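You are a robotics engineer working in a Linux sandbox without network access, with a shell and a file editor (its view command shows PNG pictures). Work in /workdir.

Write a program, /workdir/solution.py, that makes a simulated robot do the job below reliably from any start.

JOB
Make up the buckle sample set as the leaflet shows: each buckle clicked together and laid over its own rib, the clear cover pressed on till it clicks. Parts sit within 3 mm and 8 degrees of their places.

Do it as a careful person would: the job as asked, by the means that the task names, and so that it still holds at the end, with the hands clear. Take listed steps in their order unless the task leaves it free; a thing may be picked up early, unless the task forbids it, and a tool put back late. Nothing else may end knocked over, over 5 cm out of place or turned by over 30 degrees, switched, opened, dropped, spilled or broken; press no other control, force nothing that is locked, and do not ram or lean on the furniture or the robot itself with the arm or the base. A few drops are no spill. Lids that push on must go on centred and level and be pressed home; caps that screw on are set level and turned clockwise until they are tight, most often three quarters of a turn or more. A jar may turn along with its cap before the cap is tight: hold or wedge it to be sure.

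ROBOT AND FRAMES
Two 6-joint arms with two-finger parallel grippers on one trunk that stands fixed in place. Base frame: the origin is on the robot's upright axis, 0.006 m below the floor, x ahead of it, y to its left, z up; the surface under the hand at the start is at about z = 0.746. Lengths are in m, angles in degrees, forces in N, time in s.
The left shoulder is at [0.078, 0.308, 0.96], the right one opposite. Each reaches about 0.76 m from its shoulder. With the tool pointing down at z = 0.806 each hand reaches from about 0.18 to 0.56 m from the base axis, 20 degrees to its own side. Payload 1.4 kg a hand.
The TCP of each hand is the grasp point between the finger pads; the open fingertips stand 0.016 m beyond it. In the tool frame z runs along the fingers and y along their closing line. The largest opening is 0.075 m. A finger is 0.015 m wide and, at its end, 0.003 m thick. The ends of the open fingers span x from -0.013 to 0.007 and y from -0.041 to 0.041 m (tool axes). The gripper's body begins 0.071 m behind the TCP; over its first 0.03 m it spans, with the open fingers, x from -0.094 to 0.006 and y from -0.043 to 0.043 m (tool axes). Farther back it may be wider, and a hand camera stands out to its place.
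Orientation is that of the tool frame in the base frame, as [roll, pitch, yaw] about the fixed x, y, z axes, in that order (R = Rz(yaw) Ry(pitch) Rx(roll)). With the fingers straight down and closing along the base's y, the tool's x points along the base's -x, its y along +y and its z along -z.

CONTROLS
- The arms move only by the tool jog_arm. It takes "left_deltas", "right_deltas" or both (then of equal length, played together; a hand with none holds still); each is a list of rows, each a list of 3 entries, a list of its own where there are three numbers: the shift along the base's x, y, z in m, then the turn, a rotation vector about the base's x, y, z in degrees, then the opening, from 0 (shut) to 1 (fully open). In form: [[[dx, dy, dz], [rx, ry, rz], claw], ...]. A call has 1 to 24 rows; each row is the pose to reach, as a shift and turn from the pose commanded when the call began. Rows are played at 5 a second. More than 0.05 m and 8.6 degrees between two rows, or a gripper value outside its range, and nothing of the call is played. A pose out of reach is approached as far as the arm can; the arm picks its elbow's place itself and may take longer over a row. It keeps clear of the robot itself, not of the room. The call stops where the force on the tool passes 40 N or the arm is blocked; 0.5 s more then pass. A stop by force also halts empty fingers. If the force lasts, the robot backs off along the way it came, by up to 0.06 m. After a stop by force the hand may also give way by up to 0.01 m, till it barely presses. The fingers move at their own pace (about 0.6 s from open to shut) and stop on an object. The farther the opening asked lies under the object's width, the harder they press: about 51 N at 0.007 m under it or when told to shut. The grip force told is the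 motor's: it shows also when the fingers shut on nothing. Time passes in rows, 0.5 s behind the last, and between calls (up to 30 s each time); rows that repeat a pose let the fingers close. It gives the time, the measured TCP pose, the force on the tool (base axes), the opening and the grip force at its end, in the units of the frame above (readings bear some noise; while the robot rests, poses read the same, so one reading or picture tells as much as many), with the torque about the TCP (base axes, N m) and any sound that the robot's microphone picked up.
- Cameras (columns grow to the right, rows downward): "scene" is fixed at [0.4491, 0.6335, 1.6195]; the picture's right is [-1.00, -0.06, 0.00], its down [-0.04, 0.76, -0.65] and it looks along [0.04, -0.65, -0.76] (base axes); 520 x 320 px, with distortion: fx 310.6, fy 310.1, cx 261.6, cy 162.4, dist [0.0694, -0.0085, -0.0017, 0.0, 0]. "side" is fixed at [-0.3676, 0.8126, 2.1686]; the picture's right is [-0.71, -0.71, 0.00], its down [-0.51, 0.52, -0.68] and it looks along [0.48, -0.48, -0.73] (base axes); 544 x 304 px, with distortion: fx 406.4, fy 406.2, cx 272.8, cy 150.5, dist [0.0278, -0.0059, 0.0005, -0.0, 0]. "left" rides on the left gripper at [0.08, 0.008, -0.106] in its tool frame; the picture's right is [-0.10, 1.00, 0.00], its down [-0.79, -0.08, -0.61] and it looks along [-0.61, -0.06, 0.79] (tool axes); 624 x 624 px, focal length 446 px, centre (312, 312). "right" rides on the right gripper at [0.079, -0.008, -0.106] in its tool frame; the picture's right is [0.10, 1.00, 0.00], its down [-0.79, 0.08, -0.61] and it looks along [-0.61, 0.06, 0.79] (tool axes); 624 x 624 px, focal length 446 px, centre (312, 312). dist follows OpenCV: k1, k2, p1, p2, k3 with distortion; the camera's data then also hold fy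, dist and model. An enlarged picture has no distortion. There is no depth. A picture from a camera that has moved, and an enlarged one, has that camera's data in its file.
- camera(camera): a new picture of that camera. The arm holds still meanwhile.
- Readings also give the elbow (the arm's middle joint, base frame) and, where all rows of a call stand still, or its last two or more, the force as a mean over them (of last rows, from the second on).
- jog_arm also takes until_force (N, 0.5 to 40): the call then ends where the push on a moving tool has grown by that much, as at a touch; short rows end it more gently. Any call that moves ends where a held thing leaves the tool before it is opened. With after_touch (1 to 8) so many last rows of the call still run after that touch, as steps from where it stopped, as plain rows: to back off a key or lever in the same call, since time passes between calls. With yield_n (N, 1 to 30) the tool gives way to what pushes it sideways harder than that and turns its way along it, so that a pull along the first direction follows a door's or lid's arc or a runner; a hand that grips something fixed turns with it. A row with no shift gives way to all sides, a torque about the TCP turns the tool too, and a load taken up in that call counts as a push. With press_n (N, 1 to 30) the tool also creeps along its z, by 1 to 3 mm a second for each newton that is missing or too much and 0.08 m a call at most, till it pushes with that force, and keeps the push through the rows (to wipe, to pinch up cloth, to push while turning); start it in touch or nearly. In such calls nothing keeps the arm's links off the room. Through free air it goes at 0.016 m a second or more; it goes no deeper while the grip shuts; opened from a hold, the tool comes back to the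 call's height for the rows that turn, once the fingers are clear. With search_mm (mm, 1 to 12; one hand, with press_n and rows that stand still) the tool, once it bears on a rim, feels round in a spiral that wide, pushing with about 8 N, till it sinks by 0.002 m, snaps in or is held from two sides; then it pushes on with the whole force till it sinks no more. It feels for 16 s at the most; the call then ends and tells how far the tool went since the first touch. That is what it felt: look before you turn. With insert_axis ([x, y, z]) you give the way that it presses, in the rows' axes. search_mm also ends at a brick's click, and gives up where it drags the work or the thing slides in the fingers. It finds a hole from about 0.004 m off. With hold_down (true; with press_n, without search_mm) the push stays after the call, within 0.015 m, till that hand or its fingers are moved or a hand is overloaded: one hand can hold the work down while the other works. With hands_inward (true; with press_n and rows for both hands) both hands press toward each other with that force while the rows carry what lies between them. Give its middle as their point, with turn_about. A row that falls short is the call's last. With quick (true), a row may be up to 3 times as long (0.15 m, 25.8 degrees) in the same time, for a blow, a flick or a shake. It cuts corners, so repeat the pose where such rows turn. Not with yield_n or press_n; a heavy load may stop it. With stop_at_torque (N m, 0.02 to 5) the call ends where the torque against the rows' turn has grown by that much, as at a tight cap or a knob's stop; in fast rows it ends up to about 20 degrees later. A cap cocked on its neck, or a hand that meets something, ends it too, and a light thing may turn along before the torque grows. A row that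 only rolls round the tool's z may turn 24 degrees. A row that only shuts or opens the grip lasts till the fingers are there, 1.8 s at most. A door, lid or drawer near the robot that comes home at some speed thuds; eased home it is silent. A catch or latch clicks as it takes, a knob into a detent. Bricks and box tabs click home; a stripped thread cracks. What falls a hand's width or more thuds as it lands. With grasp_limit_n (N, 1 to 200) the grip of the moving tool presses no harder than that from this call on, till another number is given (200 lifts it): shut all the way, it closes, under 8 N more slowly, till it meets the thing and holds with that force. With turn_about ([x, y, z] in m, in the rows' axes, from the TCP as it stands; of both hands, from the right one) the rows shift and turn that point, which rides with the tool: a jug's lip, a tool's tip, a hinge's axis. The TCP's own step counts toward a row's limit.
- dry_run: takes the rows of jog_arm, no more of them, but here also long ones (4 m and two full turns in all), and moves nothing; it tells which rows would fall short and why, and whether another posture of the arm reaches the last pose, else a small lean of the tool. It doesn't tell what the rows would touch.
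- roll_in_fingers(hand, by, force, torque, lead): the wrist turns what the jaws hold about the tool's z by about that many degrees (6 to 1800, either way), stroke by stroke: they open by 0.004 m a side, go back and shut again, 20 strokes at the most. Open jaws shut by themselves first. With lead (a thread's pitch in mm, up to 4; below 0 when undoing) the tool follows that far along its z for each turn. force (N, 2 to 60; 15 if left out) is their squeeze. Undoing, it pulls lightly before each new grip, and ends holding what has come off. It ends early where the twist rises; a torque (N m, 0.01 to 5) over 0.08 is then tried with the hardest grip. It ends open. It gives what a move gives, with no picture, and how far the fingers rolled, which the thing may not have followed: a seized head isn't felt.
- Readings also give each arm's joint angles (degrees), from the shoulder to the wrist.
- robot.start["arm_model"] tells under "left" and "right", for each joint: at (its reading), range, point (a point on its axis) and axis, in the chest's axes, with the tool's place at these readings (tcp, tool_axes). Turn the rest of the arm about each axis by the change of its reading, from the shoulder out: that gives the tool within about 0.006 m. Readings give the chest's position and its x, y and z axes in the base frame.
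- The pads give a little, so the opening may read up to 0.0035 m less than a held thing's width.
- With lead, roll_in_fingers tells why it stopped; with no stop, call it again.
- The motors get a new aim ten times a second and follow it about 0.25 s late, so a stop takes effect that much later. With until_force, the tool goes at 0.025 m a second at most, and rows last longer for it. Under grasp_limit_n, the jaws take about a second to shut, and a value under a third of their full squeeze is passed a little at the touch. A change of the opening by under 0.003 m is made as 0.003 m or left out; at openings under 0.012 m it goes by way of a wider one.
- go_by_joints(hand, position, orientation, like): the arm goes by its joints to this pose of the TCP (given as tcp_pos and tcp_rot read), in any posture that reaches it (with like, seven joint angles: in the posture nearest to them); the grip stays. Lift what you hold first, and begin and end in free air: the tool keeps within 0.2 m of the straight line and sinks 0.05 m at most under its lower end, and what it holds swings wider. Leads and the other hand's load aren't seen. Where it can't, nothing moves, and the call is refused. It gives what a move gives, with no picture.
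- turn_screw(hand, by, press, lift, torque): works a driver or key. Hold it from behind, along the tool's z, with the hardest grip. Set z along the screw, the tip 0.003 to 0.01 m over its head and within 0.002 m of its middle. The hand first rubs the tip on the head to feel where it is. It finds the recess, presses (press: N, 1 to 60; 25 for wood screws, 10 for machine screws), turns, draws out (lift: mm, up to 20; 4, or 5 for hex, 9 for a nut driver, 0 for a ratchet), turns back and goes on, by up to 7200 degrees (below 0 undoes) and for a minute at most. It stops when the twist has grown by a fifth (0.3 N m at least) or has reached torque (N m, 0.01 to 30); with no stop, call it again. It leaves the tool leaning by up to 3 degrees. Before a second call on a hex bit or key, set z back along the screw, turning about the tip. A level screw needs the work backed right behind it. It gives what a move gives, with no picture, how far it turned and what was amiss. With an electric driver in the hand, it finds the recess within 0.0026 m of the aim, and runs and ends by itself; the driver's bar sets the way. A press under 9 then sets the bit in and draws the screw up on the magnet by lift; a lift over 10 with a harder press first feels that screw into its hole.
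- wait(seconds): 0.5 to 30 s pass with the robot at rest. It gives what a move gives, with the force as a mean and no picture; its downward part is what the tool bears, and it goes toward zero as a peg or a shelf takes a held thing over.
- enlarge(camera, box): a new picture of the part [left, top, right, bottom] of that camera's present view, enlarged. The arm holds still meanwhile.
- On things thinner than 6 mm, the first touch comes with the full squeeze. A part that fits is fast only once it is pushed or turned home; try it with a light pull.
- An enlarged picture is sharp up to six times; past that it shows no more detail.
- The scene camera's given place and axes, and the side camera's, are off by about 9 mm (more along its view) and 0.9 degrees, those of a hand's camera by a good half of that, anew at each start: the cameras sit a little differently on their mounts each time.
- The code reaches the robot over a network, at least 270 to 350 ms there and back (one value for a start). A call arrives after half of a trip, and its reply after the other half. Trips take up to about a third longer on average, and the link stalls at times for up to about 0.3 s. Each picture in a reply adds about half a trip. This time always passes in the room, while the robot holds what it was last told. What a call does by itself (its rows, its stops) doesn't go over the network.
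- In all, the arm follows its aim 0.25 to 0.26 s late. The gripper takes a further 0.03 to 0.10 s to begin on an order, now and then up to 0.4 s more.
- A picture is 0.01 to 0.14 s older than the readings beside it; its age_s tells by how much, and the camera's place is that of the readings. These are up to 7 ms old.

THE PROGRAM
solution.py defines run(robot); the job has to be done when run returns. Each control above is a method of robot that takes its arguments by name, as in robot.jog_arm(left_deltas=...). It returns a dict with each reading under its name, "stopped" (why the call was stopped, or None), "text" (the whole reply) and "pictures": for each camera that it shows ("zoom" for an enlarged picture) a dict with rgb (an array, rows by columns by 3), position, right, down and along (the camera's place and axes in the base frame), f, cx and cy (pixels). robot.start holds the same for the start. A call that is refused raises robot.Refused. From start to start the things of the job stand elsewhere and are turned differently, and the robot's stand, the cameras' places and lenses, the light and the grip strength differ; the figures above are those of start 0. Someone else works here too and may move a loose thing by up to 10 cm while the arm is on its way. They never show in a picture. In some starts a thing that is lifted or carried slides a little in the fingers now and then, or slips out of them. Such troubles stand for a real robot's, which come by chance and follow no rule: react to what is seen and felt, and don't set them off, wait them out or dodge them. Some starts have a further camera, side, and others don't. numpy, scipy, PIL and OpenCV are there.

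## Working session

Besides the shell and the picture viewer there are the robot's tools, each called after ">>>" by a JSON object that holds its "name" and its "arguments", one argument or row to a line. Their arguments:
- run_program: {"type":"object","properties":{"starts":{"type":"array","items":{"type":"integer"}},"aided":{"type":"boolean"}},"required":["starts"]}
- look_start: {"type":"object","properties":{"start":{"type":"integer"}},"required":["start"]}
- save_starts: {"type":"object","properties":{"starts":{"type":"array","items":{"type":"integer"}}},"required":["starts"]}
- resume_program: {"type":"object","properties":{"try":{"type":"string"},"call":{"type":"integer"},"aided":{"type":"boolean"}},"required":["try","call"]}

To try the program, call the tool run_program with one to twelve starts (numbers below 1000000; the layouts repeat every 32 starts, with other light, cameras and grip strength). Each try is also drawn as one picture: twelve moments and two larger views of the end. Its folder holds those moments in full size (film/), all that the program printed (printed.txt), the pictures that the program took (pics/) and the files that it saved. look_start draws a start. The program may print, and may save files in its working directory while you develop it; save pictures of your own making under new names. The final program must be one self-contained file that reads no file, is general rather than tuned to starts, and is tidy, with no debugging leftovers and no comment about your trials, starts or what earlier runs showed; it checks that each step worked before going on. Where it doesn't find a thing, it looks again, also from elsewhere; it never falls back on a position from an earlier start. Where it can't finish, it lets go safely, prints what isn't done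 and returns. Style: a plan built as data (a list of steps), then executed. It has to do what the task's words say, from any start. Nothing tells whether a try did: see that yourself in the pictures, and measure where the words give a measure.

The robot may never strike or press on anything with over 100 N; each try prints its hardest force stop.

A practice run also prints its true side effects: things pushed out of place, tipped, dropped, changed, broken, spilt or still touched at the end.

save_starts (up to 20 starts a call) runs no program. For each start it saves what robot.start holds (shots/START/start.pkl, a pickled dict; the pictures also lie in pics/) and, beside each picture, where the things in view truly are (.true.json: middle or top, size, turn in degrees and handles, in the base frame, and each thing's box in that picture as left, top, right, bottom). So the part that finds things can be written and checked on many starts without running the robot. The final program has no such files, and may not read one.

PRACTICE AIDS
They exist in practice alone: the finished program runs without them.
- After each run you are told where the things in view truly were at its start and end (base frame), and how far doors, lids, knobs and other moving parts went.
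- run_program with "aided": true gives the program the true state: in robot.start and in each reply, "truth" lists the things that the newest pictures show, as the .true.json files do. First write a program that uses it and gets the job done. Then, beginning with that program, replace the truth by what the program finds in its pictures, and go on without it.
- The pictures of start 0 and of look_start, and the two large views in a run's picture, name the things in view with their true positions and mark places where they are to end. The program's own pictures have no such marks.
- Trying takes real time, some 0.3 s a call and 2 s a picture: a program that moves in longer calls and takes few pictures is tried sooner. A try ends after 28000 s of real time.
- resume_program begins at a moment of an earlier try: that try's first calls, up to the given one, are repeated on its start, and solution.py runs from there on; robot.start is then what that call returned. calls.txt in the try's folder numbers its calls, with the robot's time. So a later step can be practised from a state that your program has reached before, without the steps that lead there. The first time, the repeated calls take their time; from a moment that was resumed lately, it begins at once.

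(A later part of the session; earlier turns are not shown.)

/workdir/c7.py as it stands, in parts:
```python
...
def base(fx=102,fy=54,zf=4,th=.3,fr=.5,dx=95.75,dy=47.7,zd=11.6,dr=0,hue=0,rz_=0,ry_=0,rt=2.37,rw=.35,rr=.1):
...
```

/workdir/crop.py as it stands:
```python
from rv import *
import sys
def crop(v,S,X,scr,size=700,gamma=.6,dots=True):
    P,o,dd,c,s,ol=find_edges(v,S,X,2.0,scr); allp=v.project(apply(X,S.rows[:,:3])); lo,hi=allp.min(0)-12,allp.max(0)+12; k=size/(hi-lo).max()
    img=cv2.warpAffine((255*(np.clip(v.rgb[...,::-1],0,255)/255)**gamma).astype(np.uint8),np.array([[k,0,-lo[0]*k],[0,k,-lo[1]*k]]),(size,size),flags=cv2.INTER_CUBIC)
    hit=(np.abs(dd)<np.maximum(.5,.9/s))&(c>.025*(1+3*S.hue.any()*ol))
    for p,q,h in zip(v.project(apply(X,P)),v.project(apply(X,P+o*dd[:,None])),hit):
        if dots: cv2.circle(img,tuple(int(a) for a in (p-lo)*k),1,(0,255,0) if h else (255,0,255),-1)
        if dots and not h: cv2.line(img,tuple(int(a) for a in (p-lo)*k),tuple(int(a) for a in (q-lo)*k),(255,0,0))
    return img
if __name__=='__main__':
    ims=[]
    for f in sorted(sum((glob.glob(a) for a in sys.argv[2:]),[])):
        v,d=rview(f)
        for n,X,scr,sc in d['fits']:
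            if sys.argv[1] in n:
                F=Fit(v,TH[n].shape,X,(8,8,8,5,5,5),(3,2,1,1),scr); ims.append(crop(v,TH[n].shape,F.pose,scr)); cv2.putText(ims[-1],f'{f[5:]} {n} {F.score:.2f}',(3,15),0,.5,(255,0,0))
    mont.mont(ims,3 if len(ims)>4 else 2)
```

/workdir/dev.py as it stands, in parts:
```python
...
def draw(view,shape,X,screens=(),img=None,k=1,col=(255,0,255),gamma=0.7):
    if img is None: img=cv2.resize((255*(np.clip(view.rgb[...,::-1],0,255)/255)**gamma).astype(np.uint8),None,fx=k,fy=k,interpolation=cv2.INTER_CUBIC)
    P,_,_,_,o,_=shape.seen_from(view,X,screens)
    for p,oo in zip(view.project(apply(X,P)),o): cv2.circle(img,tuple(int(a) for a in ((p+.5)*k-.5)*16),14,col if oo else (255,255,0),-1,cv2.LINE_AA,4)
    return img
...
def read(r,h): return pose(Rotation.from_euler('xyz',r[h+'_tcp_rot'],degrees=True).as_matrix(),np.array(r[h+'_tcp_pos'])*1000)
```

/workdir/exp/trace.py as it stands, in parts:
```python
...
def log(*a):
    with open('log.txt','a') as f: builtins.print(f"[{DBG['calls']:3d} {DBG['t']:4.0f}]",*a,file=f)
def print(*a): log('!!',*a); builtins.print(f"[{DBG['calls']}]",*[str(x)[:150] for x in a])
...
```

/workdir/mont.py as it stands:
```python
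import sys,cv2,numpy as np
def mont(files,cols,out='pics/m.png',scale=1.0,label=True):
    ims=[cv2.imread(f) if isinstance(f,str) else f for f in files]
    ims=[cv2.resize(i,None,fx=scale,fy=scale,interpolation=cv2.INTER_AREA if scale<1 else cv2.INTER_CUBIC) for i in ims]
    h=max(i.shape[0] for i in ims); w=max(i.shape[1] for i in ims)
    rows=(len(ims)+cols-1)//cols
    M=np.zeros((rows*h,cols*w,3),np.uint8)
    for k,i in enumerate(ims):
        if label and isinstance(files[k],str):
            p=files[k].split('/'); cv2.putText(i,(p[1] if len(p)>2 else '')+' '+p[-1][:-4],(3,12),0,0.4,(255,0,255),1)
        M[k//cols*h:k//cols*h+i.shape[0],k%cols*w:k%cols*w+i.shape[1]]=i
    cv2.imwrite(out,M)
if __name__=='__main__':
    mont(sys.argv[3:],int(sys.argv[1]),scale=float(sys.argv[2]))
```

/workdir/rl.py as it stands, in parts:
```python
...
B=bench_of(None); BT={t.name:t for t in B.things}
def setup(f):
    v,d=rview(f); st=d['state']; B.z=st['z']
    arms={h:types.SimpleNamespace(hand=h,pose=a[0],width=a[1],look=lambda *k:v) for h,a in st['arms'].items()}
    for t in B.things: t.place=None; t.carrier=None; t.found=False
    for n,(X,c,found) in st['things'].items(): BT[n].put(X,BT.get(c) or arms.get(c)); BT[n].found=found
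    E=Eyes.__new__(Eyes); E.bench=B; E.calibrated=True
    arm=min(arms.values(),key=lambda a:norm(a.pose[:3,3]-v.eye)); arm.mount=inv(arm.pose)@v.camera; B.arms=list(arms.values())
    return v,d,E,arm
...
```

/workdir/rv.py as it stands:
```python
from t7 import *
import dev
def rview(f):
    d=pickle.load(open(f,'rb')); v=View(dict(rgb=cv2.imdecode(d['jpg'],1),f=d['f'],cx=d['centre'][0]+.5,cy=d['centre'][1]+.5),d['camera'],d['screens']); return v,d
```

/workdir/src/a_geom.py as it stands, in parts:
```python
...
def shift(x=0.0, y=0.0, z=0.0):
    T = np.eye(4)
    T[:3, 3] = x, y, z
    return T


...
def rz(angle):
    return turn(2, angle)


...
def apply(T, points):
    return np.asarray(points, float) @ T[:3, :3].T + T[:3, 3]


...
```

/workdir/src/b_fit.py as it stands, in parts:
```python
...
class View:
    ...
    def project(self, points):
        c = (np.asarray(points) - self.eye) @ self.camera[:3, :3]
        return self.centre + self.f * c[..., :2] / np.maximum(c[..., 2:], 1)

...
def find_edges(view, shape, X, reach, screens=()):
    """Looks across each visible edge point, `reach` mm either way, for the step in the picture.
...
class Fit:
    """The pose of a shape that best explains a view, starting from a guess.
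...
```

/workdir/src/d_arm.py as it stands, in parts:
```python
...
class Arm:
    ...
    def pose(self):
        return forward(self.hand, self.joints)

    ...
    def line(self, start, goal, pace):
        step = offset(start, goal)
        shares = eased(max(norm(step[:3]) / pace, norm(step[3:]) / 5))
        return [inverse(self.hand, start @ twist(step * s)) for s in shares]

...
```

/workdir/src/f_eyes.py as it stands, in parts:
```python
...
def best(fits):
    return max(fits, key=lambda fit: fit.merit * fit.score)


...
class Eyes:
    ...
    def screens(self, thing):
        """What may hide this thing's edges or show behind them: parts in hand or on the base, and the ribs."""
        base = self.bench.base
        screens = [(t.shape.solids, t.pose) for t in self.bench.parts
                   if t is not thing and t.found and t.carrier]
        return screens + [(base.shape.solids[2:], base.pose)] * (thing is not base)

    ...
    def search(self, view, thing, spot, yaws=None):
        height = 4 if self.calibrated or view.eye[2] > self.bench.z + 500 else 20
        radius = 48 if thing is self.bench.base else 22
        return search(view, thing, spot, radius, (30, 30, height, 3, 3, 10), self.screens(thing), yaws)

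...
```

View /workdir/pics/m.png

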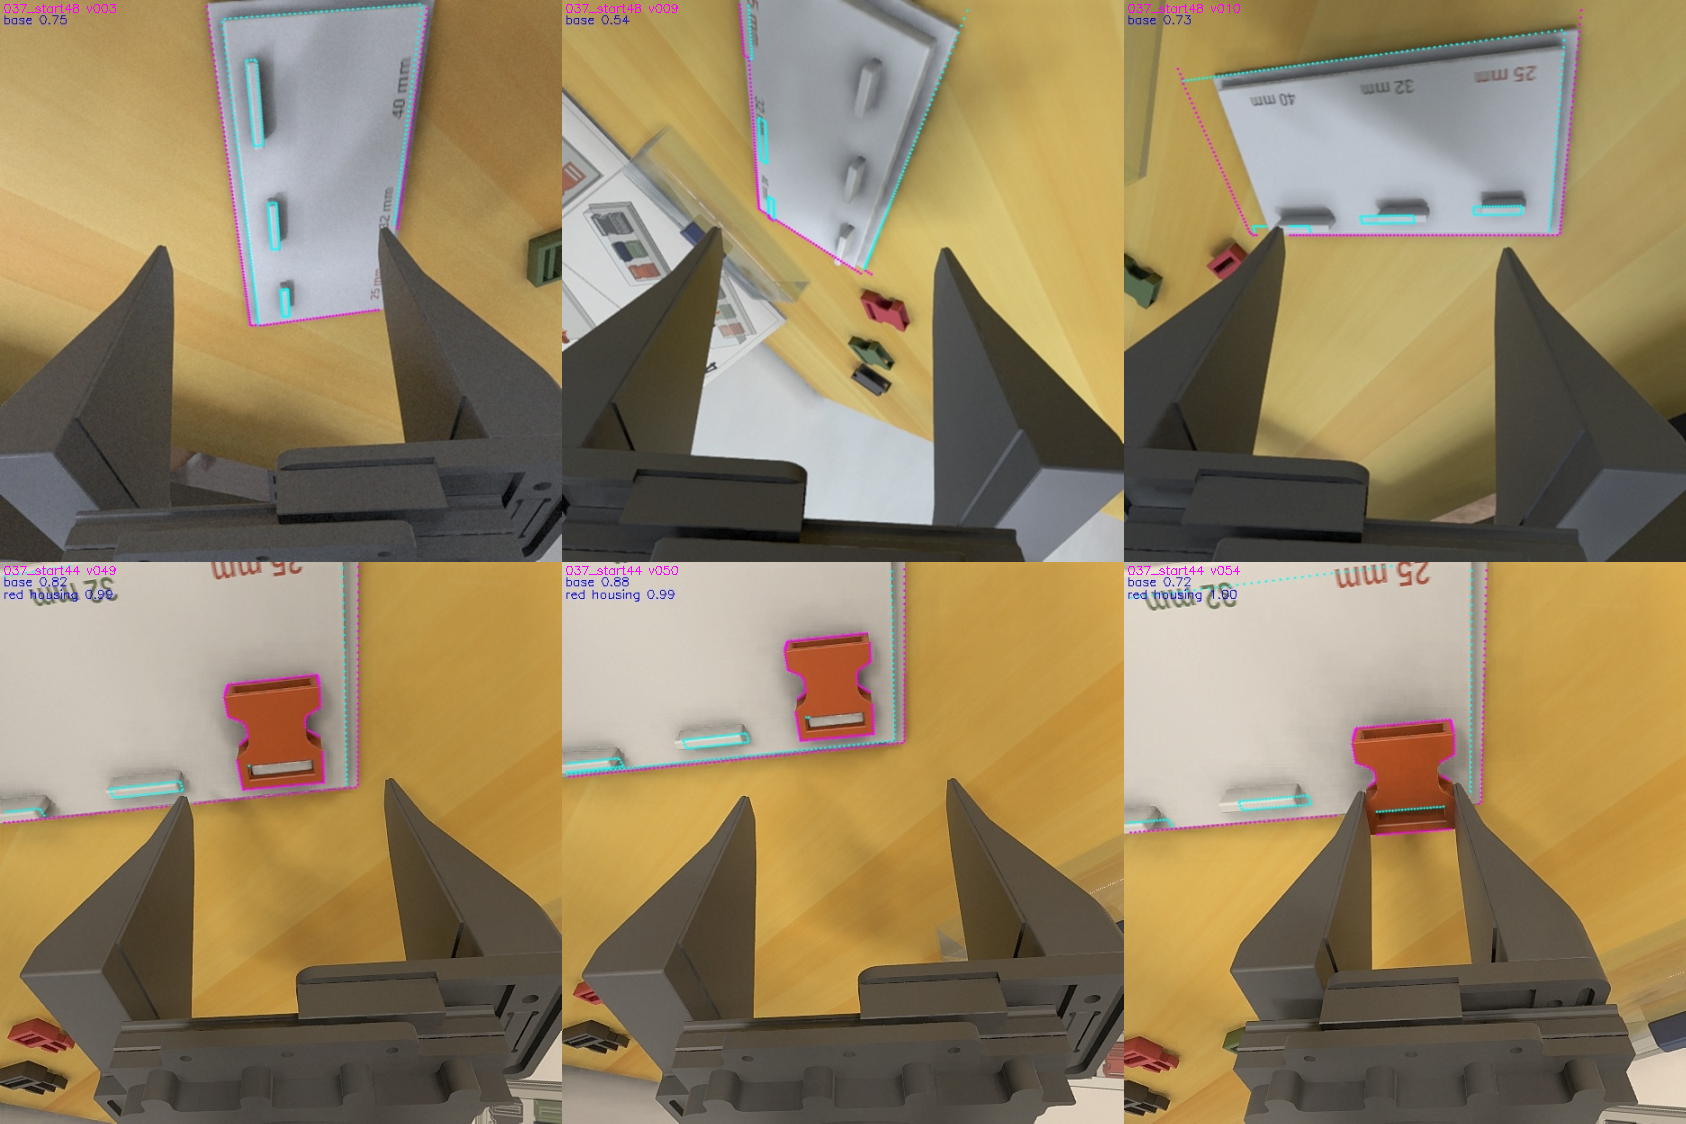

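```bash
cd /workdir && cat rl.py; cat rc.py; cat dev.py | head -30; cat > t26.py <<'E'
import re,glob,numpy as np
for d in sorted(glob.glob('runs/03[47]_*')):
    try: L=open(d+'/log.txt').read().split('\n')
    except: L=open(d+'/printed.txt').read().split('\n')
    o=[]
    for l in L:
        m=re.search(r'watch v\d+ (\S+):([\d.]+)/\d+ (\w+) ?(\w*).* B \[(.*)\]',l)
        if m: o.append(f"{m[3][0]}{m[4][:1]}{float(m[5].split()[2]):+.1f}/{float(m[2])*100:.0f}")
    print(d[5:],' '.join(o))
E
python3 t26.py
```

```text
# offline replay of locate: rl.py RUN(S)  (uses 'locate' lines of printed.txt)
from crop import *
import re,types
def bench_of(d):
    b=Bench.__new__(Bench); b.arms=[]; b.base=make_base(); b.cover=make_cover(b.base)
    b.housings={k:make_housing(k,b.base) for k in BUCKLES}; b.tongues={k:make_tongue(k,b.housings[k]) for k in BUCKLES}
    b.parts=[*b.housings.values(),*b.tongues.values()]; b.things=[b.base,*b.parts,b.cover]; b.site=make_base(); return b
B=bench_of(None); BT={t.name:t for t in B.things}
def setup(f):
    v,d=rview(f); st=d['state']; B.z=st['z']
    arms={h:types.SimpleNamespace(hand=h,pose=a[0],width=a[1],look=lambda *k:v) for h,a in st['arms'].items()}
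    for t in B.things: t.place=None; t.carrier=None; t.found=False
    for n,(X,c,found) in st['things'].items(): BT[n].put(X,BT.get(c) or arms.get(c)); BT[n].found=found
    E=Eyes.__new__(Eyes); E.bench=B; E.calibrated=True
    arm=min(arms.values(),key=lambda a:norm(a.pose[:3,3]-v.eye)); arm.mount=inv(arm.pose)@v.camera; B.arms=list(arms.values())
    return v,d,E,arm
def where(t):
    if t.seat is not None and B.base.distance(t.spot)<30: return 'seat'+str(offset(B.seat(t),t.pose).round(1))
    return str(np.r_[t.spot[:2],t.spot[2]-B.z,yaw_of(t.pose),slope_of(t.pose)].round(1))
if __name__=='__main__':
  for run_ in sys.argv[1:]:
    last=0
    for l in open(f'runs/{run_}/log.txt'):
        m=re.search(r'locate . v(\d+) (.*)',l)
        if not m: continue
        try: v,d,E,arm=setup(f'runs/{run_}/v{m[1]}.pkl')
        except FileNotFoundError: continue
        if v.f>500: continue
        names=[n for n in re.findall(r'([a-z][a-z ]+):\d',m[2])]; names=[n for n in names if n!='base'] or ['base']
        sc={}; _i=Fit.__init__
        def fi(s,view,shape,*a,**k): _i(s,view,shape,*a,**k); sc[id(s.pose)]=s
        Fit.__init__=fi; t0=time.time()
        try: E.locate(arm,*[BT[n] for n in names]); r=''
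        except Trouble as e: r=str(e)
        Fit.__init__=_i
        def s(t): F=Fit(v,t.shape,t.pose,(1,)*6,(),E.screens(t)); return f'{F.score:.2f}/{F.count}'
        print(run_,m[1],*[f'{n} {s(BT[n])} {where(BT[n])}' for n in names],r,f'{time.time()-t0:.1f}s')
# rc.py "name,name" pkls : replay locate and crop
from rl import *
ims=[]
for f in sys.argv[2:]:
    v,d,E,arm=setup(f); T=[BT[n] for n in sys.argv[1].split(',')]
    try: E.locate(arm,*T)
    except Trouble as e: print(e)
    for t in T:
        print(f,t.name,where(t)); ims.append(crop(v,t.shape,t.pose,E.screens(t),size=600)); cv2.putText(ims[-1],f[5:],(3,15),0,.5,(255,0,0))
mont.mont(ims,3 if len(ims)>4 else 2)
import glob,pickle,json
for f in sorted(glob.glob('/workdir/src/*.py')): exec(compile(open(f).read(),f,'exec'))
import mont
np.set_printoptions(precision=2,suppress=True,linewidth=170)
def loadpic(f):
    p=json.load(open(f[:-4]+'.json'));p['rgb']=cv2.imread(f)[...,::-1].copy();return p
def draw(view,shape,X,screens=(),img=None,k=1,col=(255,0,255),gamma=0.7):
    if img is None: img=cv2.resize((255*(np.clip(view.rgb[...,::-1],0,255)/255)**gamma).astype(np.uint8),None,fx=k,fy=k,interpolation=cv2.INTER_CUBIC)
    P,_,_,_,o,_=shape.seen_from(view,X,screens)
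    for p,oo in zip(view.project(apply(X,P)),o): cv2.circle(img,tuple(int(a) for a in ((p+.5)*k-.5)*16),14,col if oo else (255,255,0),-1,cv2.LINE_AA,4)
    return img
def truepose(t): return shift(t['centre'][0]*1000,t['centre'][1]*1000,t['foot_top_z'][0]*1000)@rz(t['yaw'])

def calibrate(build,p,items,free,rounds=6,reach=(2,1),sp=(30,30,30,8,8,20),wp=0.3):
    """items: [view,X,screens,kwargs,prior]; joint Gauss-Newton over shape parameters and poses"""
    from scipy.spatial import cKDTree
    p=dict(p); Wp=np.diag(0.02/np.square(np.array(sp,float)))
    for it in range(rounds):
        cache={}
        def get(kw):
            key=str(kw)
            if key not in cache:
                S=build(**p,**kw); dS=[]
                for n in free:
                    for e in (0.003,-0.003):
                        S2=build(**{**p,n:p[n]+e},**kw)
                        if len(S2.rows)==len(S.rows): break
                    dS.append((S2.rows-S.rows)/e if len(S2.rows)==len(S.rows) else 0*S.rows)
                cache[key]=S,dS
            return cache[key]
034_start32 b+0.3/97 b+0.4/96 b+0.3/97
034_start33 b+0.3/97 b+0.4/97 b+0.3/96 b+0.4/97 b-3.9/97 b+0.3/96 b+0.4/97 b+0.2/96 b+0.4/97 b+0.4/97 b+0.3/96
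034_start34 b+0.5/96 b-2.7/96 b+0.5/96 b+0.2/96 b-0.7/94 b+0.8/96 b+0.2/95 b-3.5/95 b+0.1/96 b+0.2/96 b-0.3/95
034_start35 b-0.3/97 b-0.4/97 b-0.5/97 b-1.1/95 b-1.1/95 b-0.3/96 b-0.4/97 b-4.4/96 b-0.4/96 b-0.3/96 b-1.3/95 b-0.1/95 b-0.4/96 b-0.4/96 b-0.3/96 b-0.4/96 b-2.1/95 b-0.3/98 b-3.2/96 b-0.3/96 b-0.2/96 b-2.6/96 b-0.4/96 b-0.4/96 b-0.3/96 b-2.2/96 b-0.2/96 b-3.3/96 b-0.2/96 b-3.3/96 b-0.2/96 b-1.8/94
034_start36 b+0.1/97 b-0.3/96 b-0.2/96 b-0.1/96 b-0.3/96 b-0.1/96 b-0.4/95 b-0.4/95
034_start37 b+0.2/97 b+14.0/97 b+5.0/95 b+0.2/97 b+0.2/97 b+2.7/95
037_start39 rh-3.3/98 rh-3.1/97 rh-4.4/99 gh-2.7/100 gh-3.0/100 bh-2.0/97 bh-1.7/95 bh-3.5/100 rt+1.3/100 rt+1.3/99 rt+1.5/99 rt+1.4/99 gt+1.1/99 gt+1.1/99 gt+1.2/100 gt+1.4/100 bt+1.9/99 bt+1.8/100 bt+1.9/99
037_start40 rh-0.9/99 rh-0.8/100 rh-1.2/96 gh-0.5/95 gh-0.2/96 gh-0.4/99 bh+0.1/99 bh+0.1/99 bh-0.1/99 rt+2.0/100 rt+1.9/100 rt+1.7/100 rt+1.8/100 rt+1.8/99 gt+1.1/99 gt+1.2/100 gt+1.1/100 gt+1.2/100 bt+0.8/99 bt+0.7/99 bt+0.6/100 bt+0.8/100 c+1.4/95 c+1.5/97 c+1.3/98 c+1.3/99 c+1.3/99
037_start41 rh+0.4/100 rh+0.7/99 rh+0.2/99 gh+1.4/99 gh+1.6/99 gh+1.7/100 gh+1.5/99 bh+2.3/98 bh+2.4/90 bh+0.3/97 bh+0.3/97 bh+0.2/99 rt+1.3/95 rt+1.7/96 rt+1.2/100 rt+1.5/100 gt+0.4/96 gt+0.6/97 gt+0.8/99 gt+0.7/100 bt-0.6/95 bt-0.5/95 bt-0.6/100 bt-0.3/99 c+0.3/99 c+0.4/99 c+0.5/99 c+0.6/100
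037_start42 rh+0.2/99 rh+0.2/100 rh+0.2/99 gh+0.6/100 gh+0.8/99 gh+0.7/99 gh+0.6/99 bh+1.1/97 bh+1.4/98 bh+1.5/98 bh+0.0/99 bh-0.4/99 bh-0.4/100 rt+1.9/99 rt+1.9/99 rt+2.0/99 rt+1.8/98 rt+2.2/100 rt+1.8/100 gt+0.4/99 gt+0.4/100 gt+0.4/91 gt+0.2/99 bt+0.4/99 bt+0.5/98 bt+0.5/100 bt+0.3/97 bt+0.1/99 bt+0.1/99 c+0.5/86 c+0.4/80 c+0.3/89
037_start43 rh-0.5/94 rh-0.2/99 rh-0.7/96 gh+0.1/98 gh-0.0/100 bh+0.9/100 bh+1.1/100 bh-1.7/97 bh-1.9/96 bh-1.8/97 rt+1.1/100 rt+1.2/100 rt+1.3/100 rt+1.2/99 rt+1.2/100 rt+1.3/100 gt+0.4/100 gt+0.5/100 gt+0.6/100 bt+1.5/100 bt+1.4/100 bt+1.4/100 bt+1.3/99 bt+0.8/100 bt+1.1/98 c+0.4/74 c+0.3/76 c+0.2/82 c+0.6/75 c+0.0/82 c+0.5/72 c+0.0/82 c+0.0/71 c-0.1/82
037_start44 rh-0.6/78 rh+0.4/98 rh+0.3/97 rh+0.2/98 rh+0.3/98 rh-7.6/82 rh-9.7/72 rh-11.5/72 rh-11.4/72 rh-11.7/82 rh-11.4/80 rh-11.3/82 rh-12.6/80 rh-11.4/80
037_start45 rh-2.1/99 rh-2.4/99 gh-1.5/99 gh-1.2/98 gh-1.3/100 bh-0.9/99 bh-0.8/98 bh-0.4/97 rt+0.9/100 rt+1.0/100 rt+1.1/99 rt+0.8/99 gt-0.5/99 gt-0.1/96 gt-0.2/98 gt-0.2/99 bt+2.6/98 bt+2.8/99 bt+2.3/99 bt+1.9/97 c-0.3/97 c-0.7/98 c-0.5/97
037_start46 rh+0.4/99 rh+0.4/99 rh+0.3/99 gh+0.9/100 gh+0.9/100 bh+1.5/95 bh+1.3/95 bh-0.3/96 bh-0.4/99 rt+0.7/99 rt+1.0/96 rt+0.9/99 rt+1.2/100 gt+1.2/94 gt+1.1/98 gt+0.9/98 gt+1.4/96 bt+0.8/98 bt+0.6/99 bt+0.7/100 bt+0.0/98 bt-0.2/98 bt-0.4/98 bt+0.7/97 bt+0.3/97 c+1.3/72 c+0.9/78 c+1.1/84 c+1.2/83 c+1.0/81
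037_start47 rh+0.8/95 rh+1.1/94 rh+0.9/94 rh-1.6/100 rh-0.6/100 rh-0.7/99 rh-1.2/95 gh-0.3/87 gh-0.2/93 gh-0.5/91 bh-0.2/95 bh-0.2/97 bh-1.8/88 bh-1.8/91 bh-1.8/90 rt+0.3/97 rt+0.5/99 rt+0.7/97 rt+0.7/99 gt-0.4/98 gt-0.5/99 gt-0.4/99 gt-0.8/100 gt-0.5/100 bt-0.1/99 bt-0.3/100 bt-0.2/100 bt-0.0/100 c-0.4/93 c-0.5/89 c-0.7/86
037_start48 
```

```bash
cd /workdir && cat crop.py; cat > t27.py <<'E'
from rl import *
ims=[]
for n in (41,44,49,50,52,54):
    v,d,E,arm=setup(f'runs/037_start44/v{n:03d}.pkl'); base=B.base; sc=E.screens(base)
    X0=shift(365.5,0,B.z)@rz(-133.7)
    for sz in (12,3,0.3):
        F=[Fit(v,base.shape,X0@shift(x,y),(15,15,sz,.8,.8,4),(5,3,2,1,1),sc,X0) for x in(0,-6,6) for y in (0,-6,6)]
        print(n,sz,' '.join(f'{f.score:.2f}/{f.merit:.2f}/{f.pose[2,3]-B.z:+.0f}' for f in F))
    f=best(F); ims.append(draw(v,base.shape,f.pose,sc,k=2)[:640,:1000])
mont.mont(ims,2)
E
python3 t27.py
```

```text
from rv import *
import sys
def crop(v,S,X,scr,size=700,gamma=.6,dots=True):
    P,o,dd,c,s,ol=find_edges(v,S,X,2.0,scr); allp=v.project(apply(X,S.rows[:,:3])); lo,hi=allp.min(0)-12,allp.max(0)+12; k=size/(hi-lo).max()
    img=cv2.warpAffine((255*(np.clip(v.rgb[...,::-1],0,255)/255)**gamma).astype(np.uint8),np.array([[k,0,-lo[0]*k],[0,k,-lo[1]*k]]),(size,size),flags=cv2.INTER_CUBIC)
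    hit=(np.abs(dd)<np.maximum(.5,.9/s))&(c>.025*(1+3*S.hue.any()*ol))
    for p,q,h in zip(v.project(apply(X,P)),v.project(apply(X,P+o*dd[:,None])),hit):
        if dots: cv2.circle(img,tuple(int(a) for a in (p-lo)*k),1,(0,255,0) if h else (255,0,255),-1)
        if dots and not h: cv2.line(img,tuple(int(a) for a in (p-lo)*k),tuple(int(a) for a in (q-lo)*k),(255,0,0))
    return img
if __name__=='__main__':
    ims=[]
    for f in sorted(sum((glob.glob(a) for a in sys.argv[2:]),[])):
        v,d=rview(f)
        for n,X,scr,sc in d['fits']:
            if sys.argv[1] in n:
                F=Fit(v,TH[n].shape,X,(8,8,8,5,5,5),(3,2,1,1),scr); ims.append(crop(v,TH[n].shape,F.pose,scr)); cv2.putText(ims[-1],f'{f[5:]} {n} {F.score:.2f}',(3,15),0,.5,(255,0,0))
    mont.mont(ims,3 if len(ims)>4 else 2)
41 12 0.87/0.56/+3 0.87/0.56/+3 0.21/0.15/-3 0.87/0.56/+3 0.87/0.56/+3 0.20/0.15/-3 0.87/0.56/+3 0.87/0.56/+3 0.21/0.15/-3
41 3 0.87/0.56/+3 0.87/0.56/+3 0.22/0.15/-2 0.87/0.56/+3 0.87/0.56/+3 0.22/0.15/-2 0.87/0.56/+3 0.87/0.56/+3 0.22/0.15/-2
41 0.3 0.60/0.43/+0 0.60/0.43/+0 0.20/0.15/-0 0.60/0.43/+0 0.60/0.43/+0 0.20/0.15/-0 0.60/0.43/+0 0.60/0.43/+0 0.20/0.15/-0
44 12 0.70/0.44/-1 0.46/0.25/-2 0.70/0.44/-1 0.71/0.33/+0 0.26/0.10/-2 0.71/0.33/+0 0.78/0.33/+0 0.28/0.10/-2 0.78/0.33/+0
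44 3 0.73/0.44/-1 0.45/0.24/-0 0.73/0.44/-1 0.71/0.33/+0 0.25/0.10/-1 0.71/0.33/+0 0.76/0.33/+0 0.29/0.10/-0 0.76/0.33/+0
44 0.3 0.82/0.47/-0 0.45/0.25/-0 0.82/0.47/-0 0.64/0.32/-0 0.24/0.10/-0 0.64/0.32/-0 0.69/0.32/-0 0.29/0.10/-0 0.69/0.33/-0
49 12 0.74/0.47/+0 0.74/0.47/+0 0.80/0.46/-12 0.53/0.35/-0 0.53/0.35/+0 0.21/0.15/-8 0.60/0.34/+0 0.60/0.34/+0 0.28/0.10/-1
49 3 0.71/0.47/-0 0.71/0.47/-0 0.71/0.47/-0 0.52/0.34/-0 0.52/0.34/-0 0.24/0.16/-1 0.56/0.33/+0 0.57/0.33/+0 0.29/0.10/-0
49 0.3 0.72/0.47/-0 0.72/0.47/-0 0.72/0.47/-0 0.53/0.34/-0 0.53/0.34/-0 0.24/0.16/+0 0.56/0.33/+0 0.58/0.33/+0 0.29/0.10/-0
50 12 0.89/0.51/+1 0.89/0.51/+1 0.40/0.21/+1 0.72/0.40/-6 0.72/0.40/-6 0.28/0.12/+0 0.80/0.42/-6 0.80/0.42/-6 0.27/0.10/+2
50 3 0.95/0.52/-1 0.95/0.52/-1 0.39/0.22/+0 0.75/0.39/-1 0.75/0.39/-1 0.27/0.12/+0 0.79/0.39/-1 0.79/0.39/-1 0.26/0.10/+0
50 0.3 0.95/0.52/+0 0.95/0.52/+0 0.39/0.21/+0 0.77/0.40/-0 0.77/0.40/-0 0.28/0.12/+0 0.79/0.39/+0 0.79/0.39/+0 0.26/0.10/+0
52 12 0.73/0.44/+0 0.86/0.45/-6 0.49/0.25/-8 0.58/0.29/-7 0.58/0.29/-7 0.31/0.13/-5 0.70/0.32/-4 0.70/0.32/-4 0.33/0.13/-8
52 3 0.73/0.44/+0 0.73/0.44/+0 0.51/0.25/-1 0.66/0.32/-1 0.66/0.32/-1 0.32/0.13/-0 0.69/0.31/-1 0.69/0.31/-1 0.33/0.12/-1
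52 0.3 0.73/0.44/+0 0.72/0.44/+0 0.50/0.25/-0 0.65/0.32/+0 0.65/0.32/+0 0.32/0.13/-0 0.65/0.30/+0 0.65/0.30/+0 0.33/0.12/-0
54 12 0.69/0.42/+0 0.69/0.42/+0 0.47/0.25/-8 0.48/0.27/-0 0.47/0.27/+0 0.29/0.12/-5 0.43/0.25/-0 0.65/0.30/-4 0.29/0.11/-3
54 3 0.69/0.42/+0 0.69/0.42/+0 0.50/0.25/-1 0.48/0.27/-0 0.48/0.27/-0 0.28/0.12/-2 0.43/0.25/-0 0.43/0.25/-0 0.28/0.11/-3
54 0.3 0.68/0.42/+0 0.68/0.42/+0 0.51/0.25/-0 0.48/0.27/-0 0.48/0.27/-0 0.27/0.11/+0 0.44/0.26/-0 0.44/0.26/-0 0.16/0.08/-0
```

View /workdir/pics/m.png

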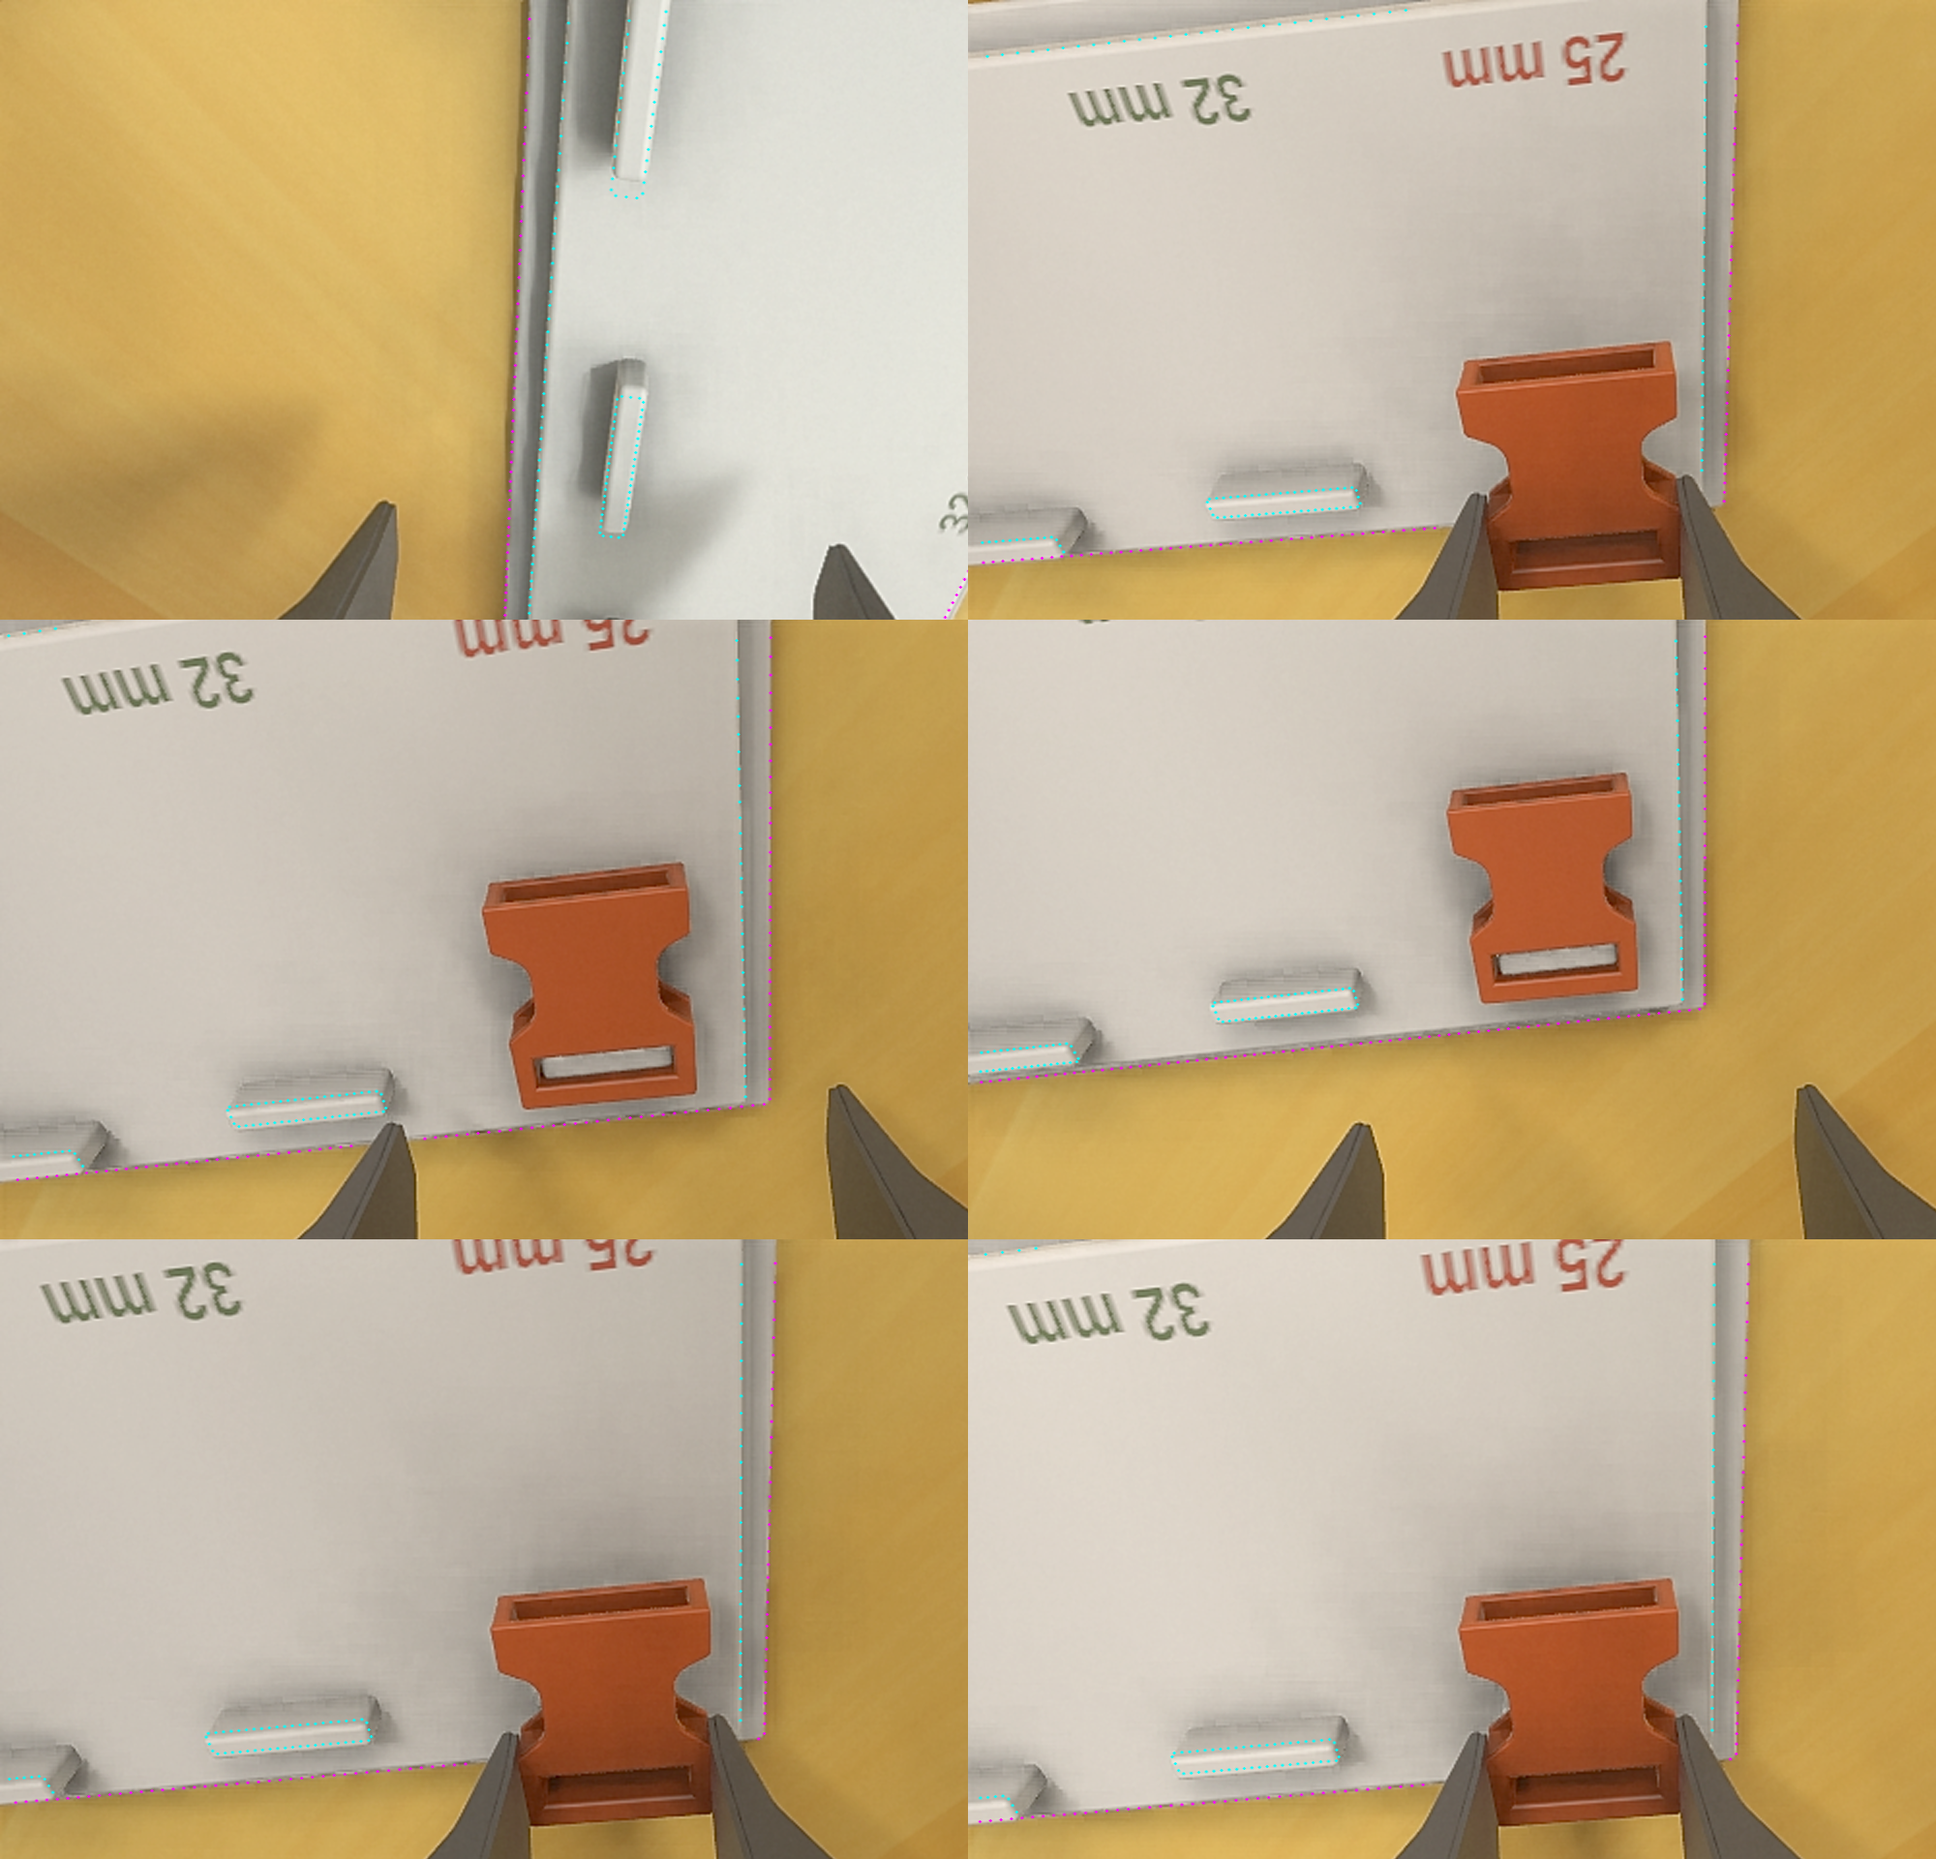

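```bash
cd /workdir && cat > t27.py <<'E'
from rl import *
ims=[]
for n in (44,49,52,47):
    v,d,E,arm=setup(f'runs/037_start44/v{n:03d}.pkl'); base=B.base; sc=E.screens(base)
    X0=shift(365.5,0,B.z)@rz(-133.7)
    f=best([Fit(v,base.shape,X0@shift(x,y),(15,15,3,.8,.8,4),(5,3,2,1,1),sc,X0) for x in(0,-6,6) for y in (0,-6,6)])
    P,o,dd,c,s,ol=find_edges(v,base.shape,f.pose,2.0,sc)
    k=5; lo=np.array([100,170]); img=cv2.warpAffine(v.rgb[...,::-1].astype(np.uint8),np.array([[k,0,-lo[0]*k],[0,k,-lo[1]*k]],float),(1600,700),flags=cv2.INTER_CUBIC)
    hit=(np.abs(dd)<np.maximum(.5,.9/s))&(c>.025*(1+3*ol))
    for p,q,h in zip(v.project(apply(f.pose,P)),v.project(apply(f.pose,P+o*dd[:,None])),hit):
        cv2.circle(img,tuple(int(a) for a in (p-lo)*k),2,(0,255,0) if h else (255,0,255),-1)
        if not h: cv2.line(img,tuple(int(a) for a in (p-lo)*k),tuple(int(a) for a in (q-lo)*k),(255,0,0))
    ims.append(img[200:680]); print(n,f.score,Counter((round(p[0]) if abs(p[0])>95 else None,round(p[1]) if abs(p[0])<=95 else None,round(p[2]),bool(l)) for p,l in zip(P[~hit],ol[~hit])), dd[~hit].round(1)[:30], c[~hit].round(2)[:30])
mont.mont(ims,1)
E
python3 t27.py
```

```text
44 0.7272727272727273 Counter({(None, 30, 23, False): 23, (None, 34, 23, False): 16, (None, 35, 25, False): 13, (None, 32, 23, False): 2, (None, -48, 12, False): 1, (None, 38, 25, False): 1, (None, 37, 25, False): 1}) [ 0.9 -0.9 -0.8 -0.7 -0.7 -0.7 -0.7 -0.7 -0.8 -0.8 -0.7 -0.7 -0.7 -0.8 -0.8 -0.8 -0.8 -0.7 -0.7 -0.7 -0.7 -0.7  0.8  0.7  0.6  0.5  0.6  0.6  0.5  0.6] [0.35 0.11 0.23 0.21 0.21 0.19 0.2  0.21 0.22 0.22 0.23 0.24 0.23 0.22 0.22 0.24 0.24 0.24 0.25 0.23 0.21 0.21 0.06 0.1  0.04 0.26 0.23 0.24 0.26 0.26]
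49 0.7085427135678392 Counter({(None, 30, 23, False): 23, (None, 34, 23, False): 22, (None, 35, 25, False): 10, (None, 32, 23, False): 1, (None, 38, 25, False): 1, (None, 37, 25, False): 1}) [-1.  -0.8 -0.8 -0.8 -0.8 -0.8 -0.8 -0.8 -0.7 -0.7 -0.8 -0.8 -0.8 -0.7 -0.7 -0.8 -0.7 -0.8 -0.8 -0.8 -0.8  0.8  0.5  0.5  0.6  0.7  0.6  0.7  0.7  0.7] [0.14 0.21 0.25 0.26 0.26 0.22 0.19 0.21 0.23 0.22 0.2  0.2  0.23 0.22 0.22 0.2  0.18 0.18 0.2  0.24 0.2  0.04 0.12 0.17 0.19 0.24 0.24 0.25 0.27 0.28]
52 0.7305389221556886 Counter({(None, 30, 23, False): 22, (None, 34, 23, False): 19, (None, 35, 25, False): 4}) [-0.9 -0.9 -0.9 -0.8 -0.8 -0.8 -0.7 -0.8 -0.8 -0.8 -0.8 -0.8 -0.8 -0.8 -0.9 -0.9 -0.9 -0.9 -0.9 -0.9 -0.9  0.3  0.5  0.6  0.6  0.6  0.7  0.7  0.7  0.7] [0.19 0.21 0.22 0.22 0.24 0.23 0.21 0.2  0.2  0.21 0.22 0.22 0.21 0.22 0.21 0.2  0.21 0.21 0.19 0.19 0.12 0.02 0.17 0.15 0.18 0.21 0.26 0.27 0.29 0.32]
47 0.9761904761904762 Counter({(None, -48, 12, False): 4, (None, 34, 23, False): 1}) [0.9 0.9 0.9 0.8 0. ] [0.35 0.21 0.24 0.23 0.02]
```

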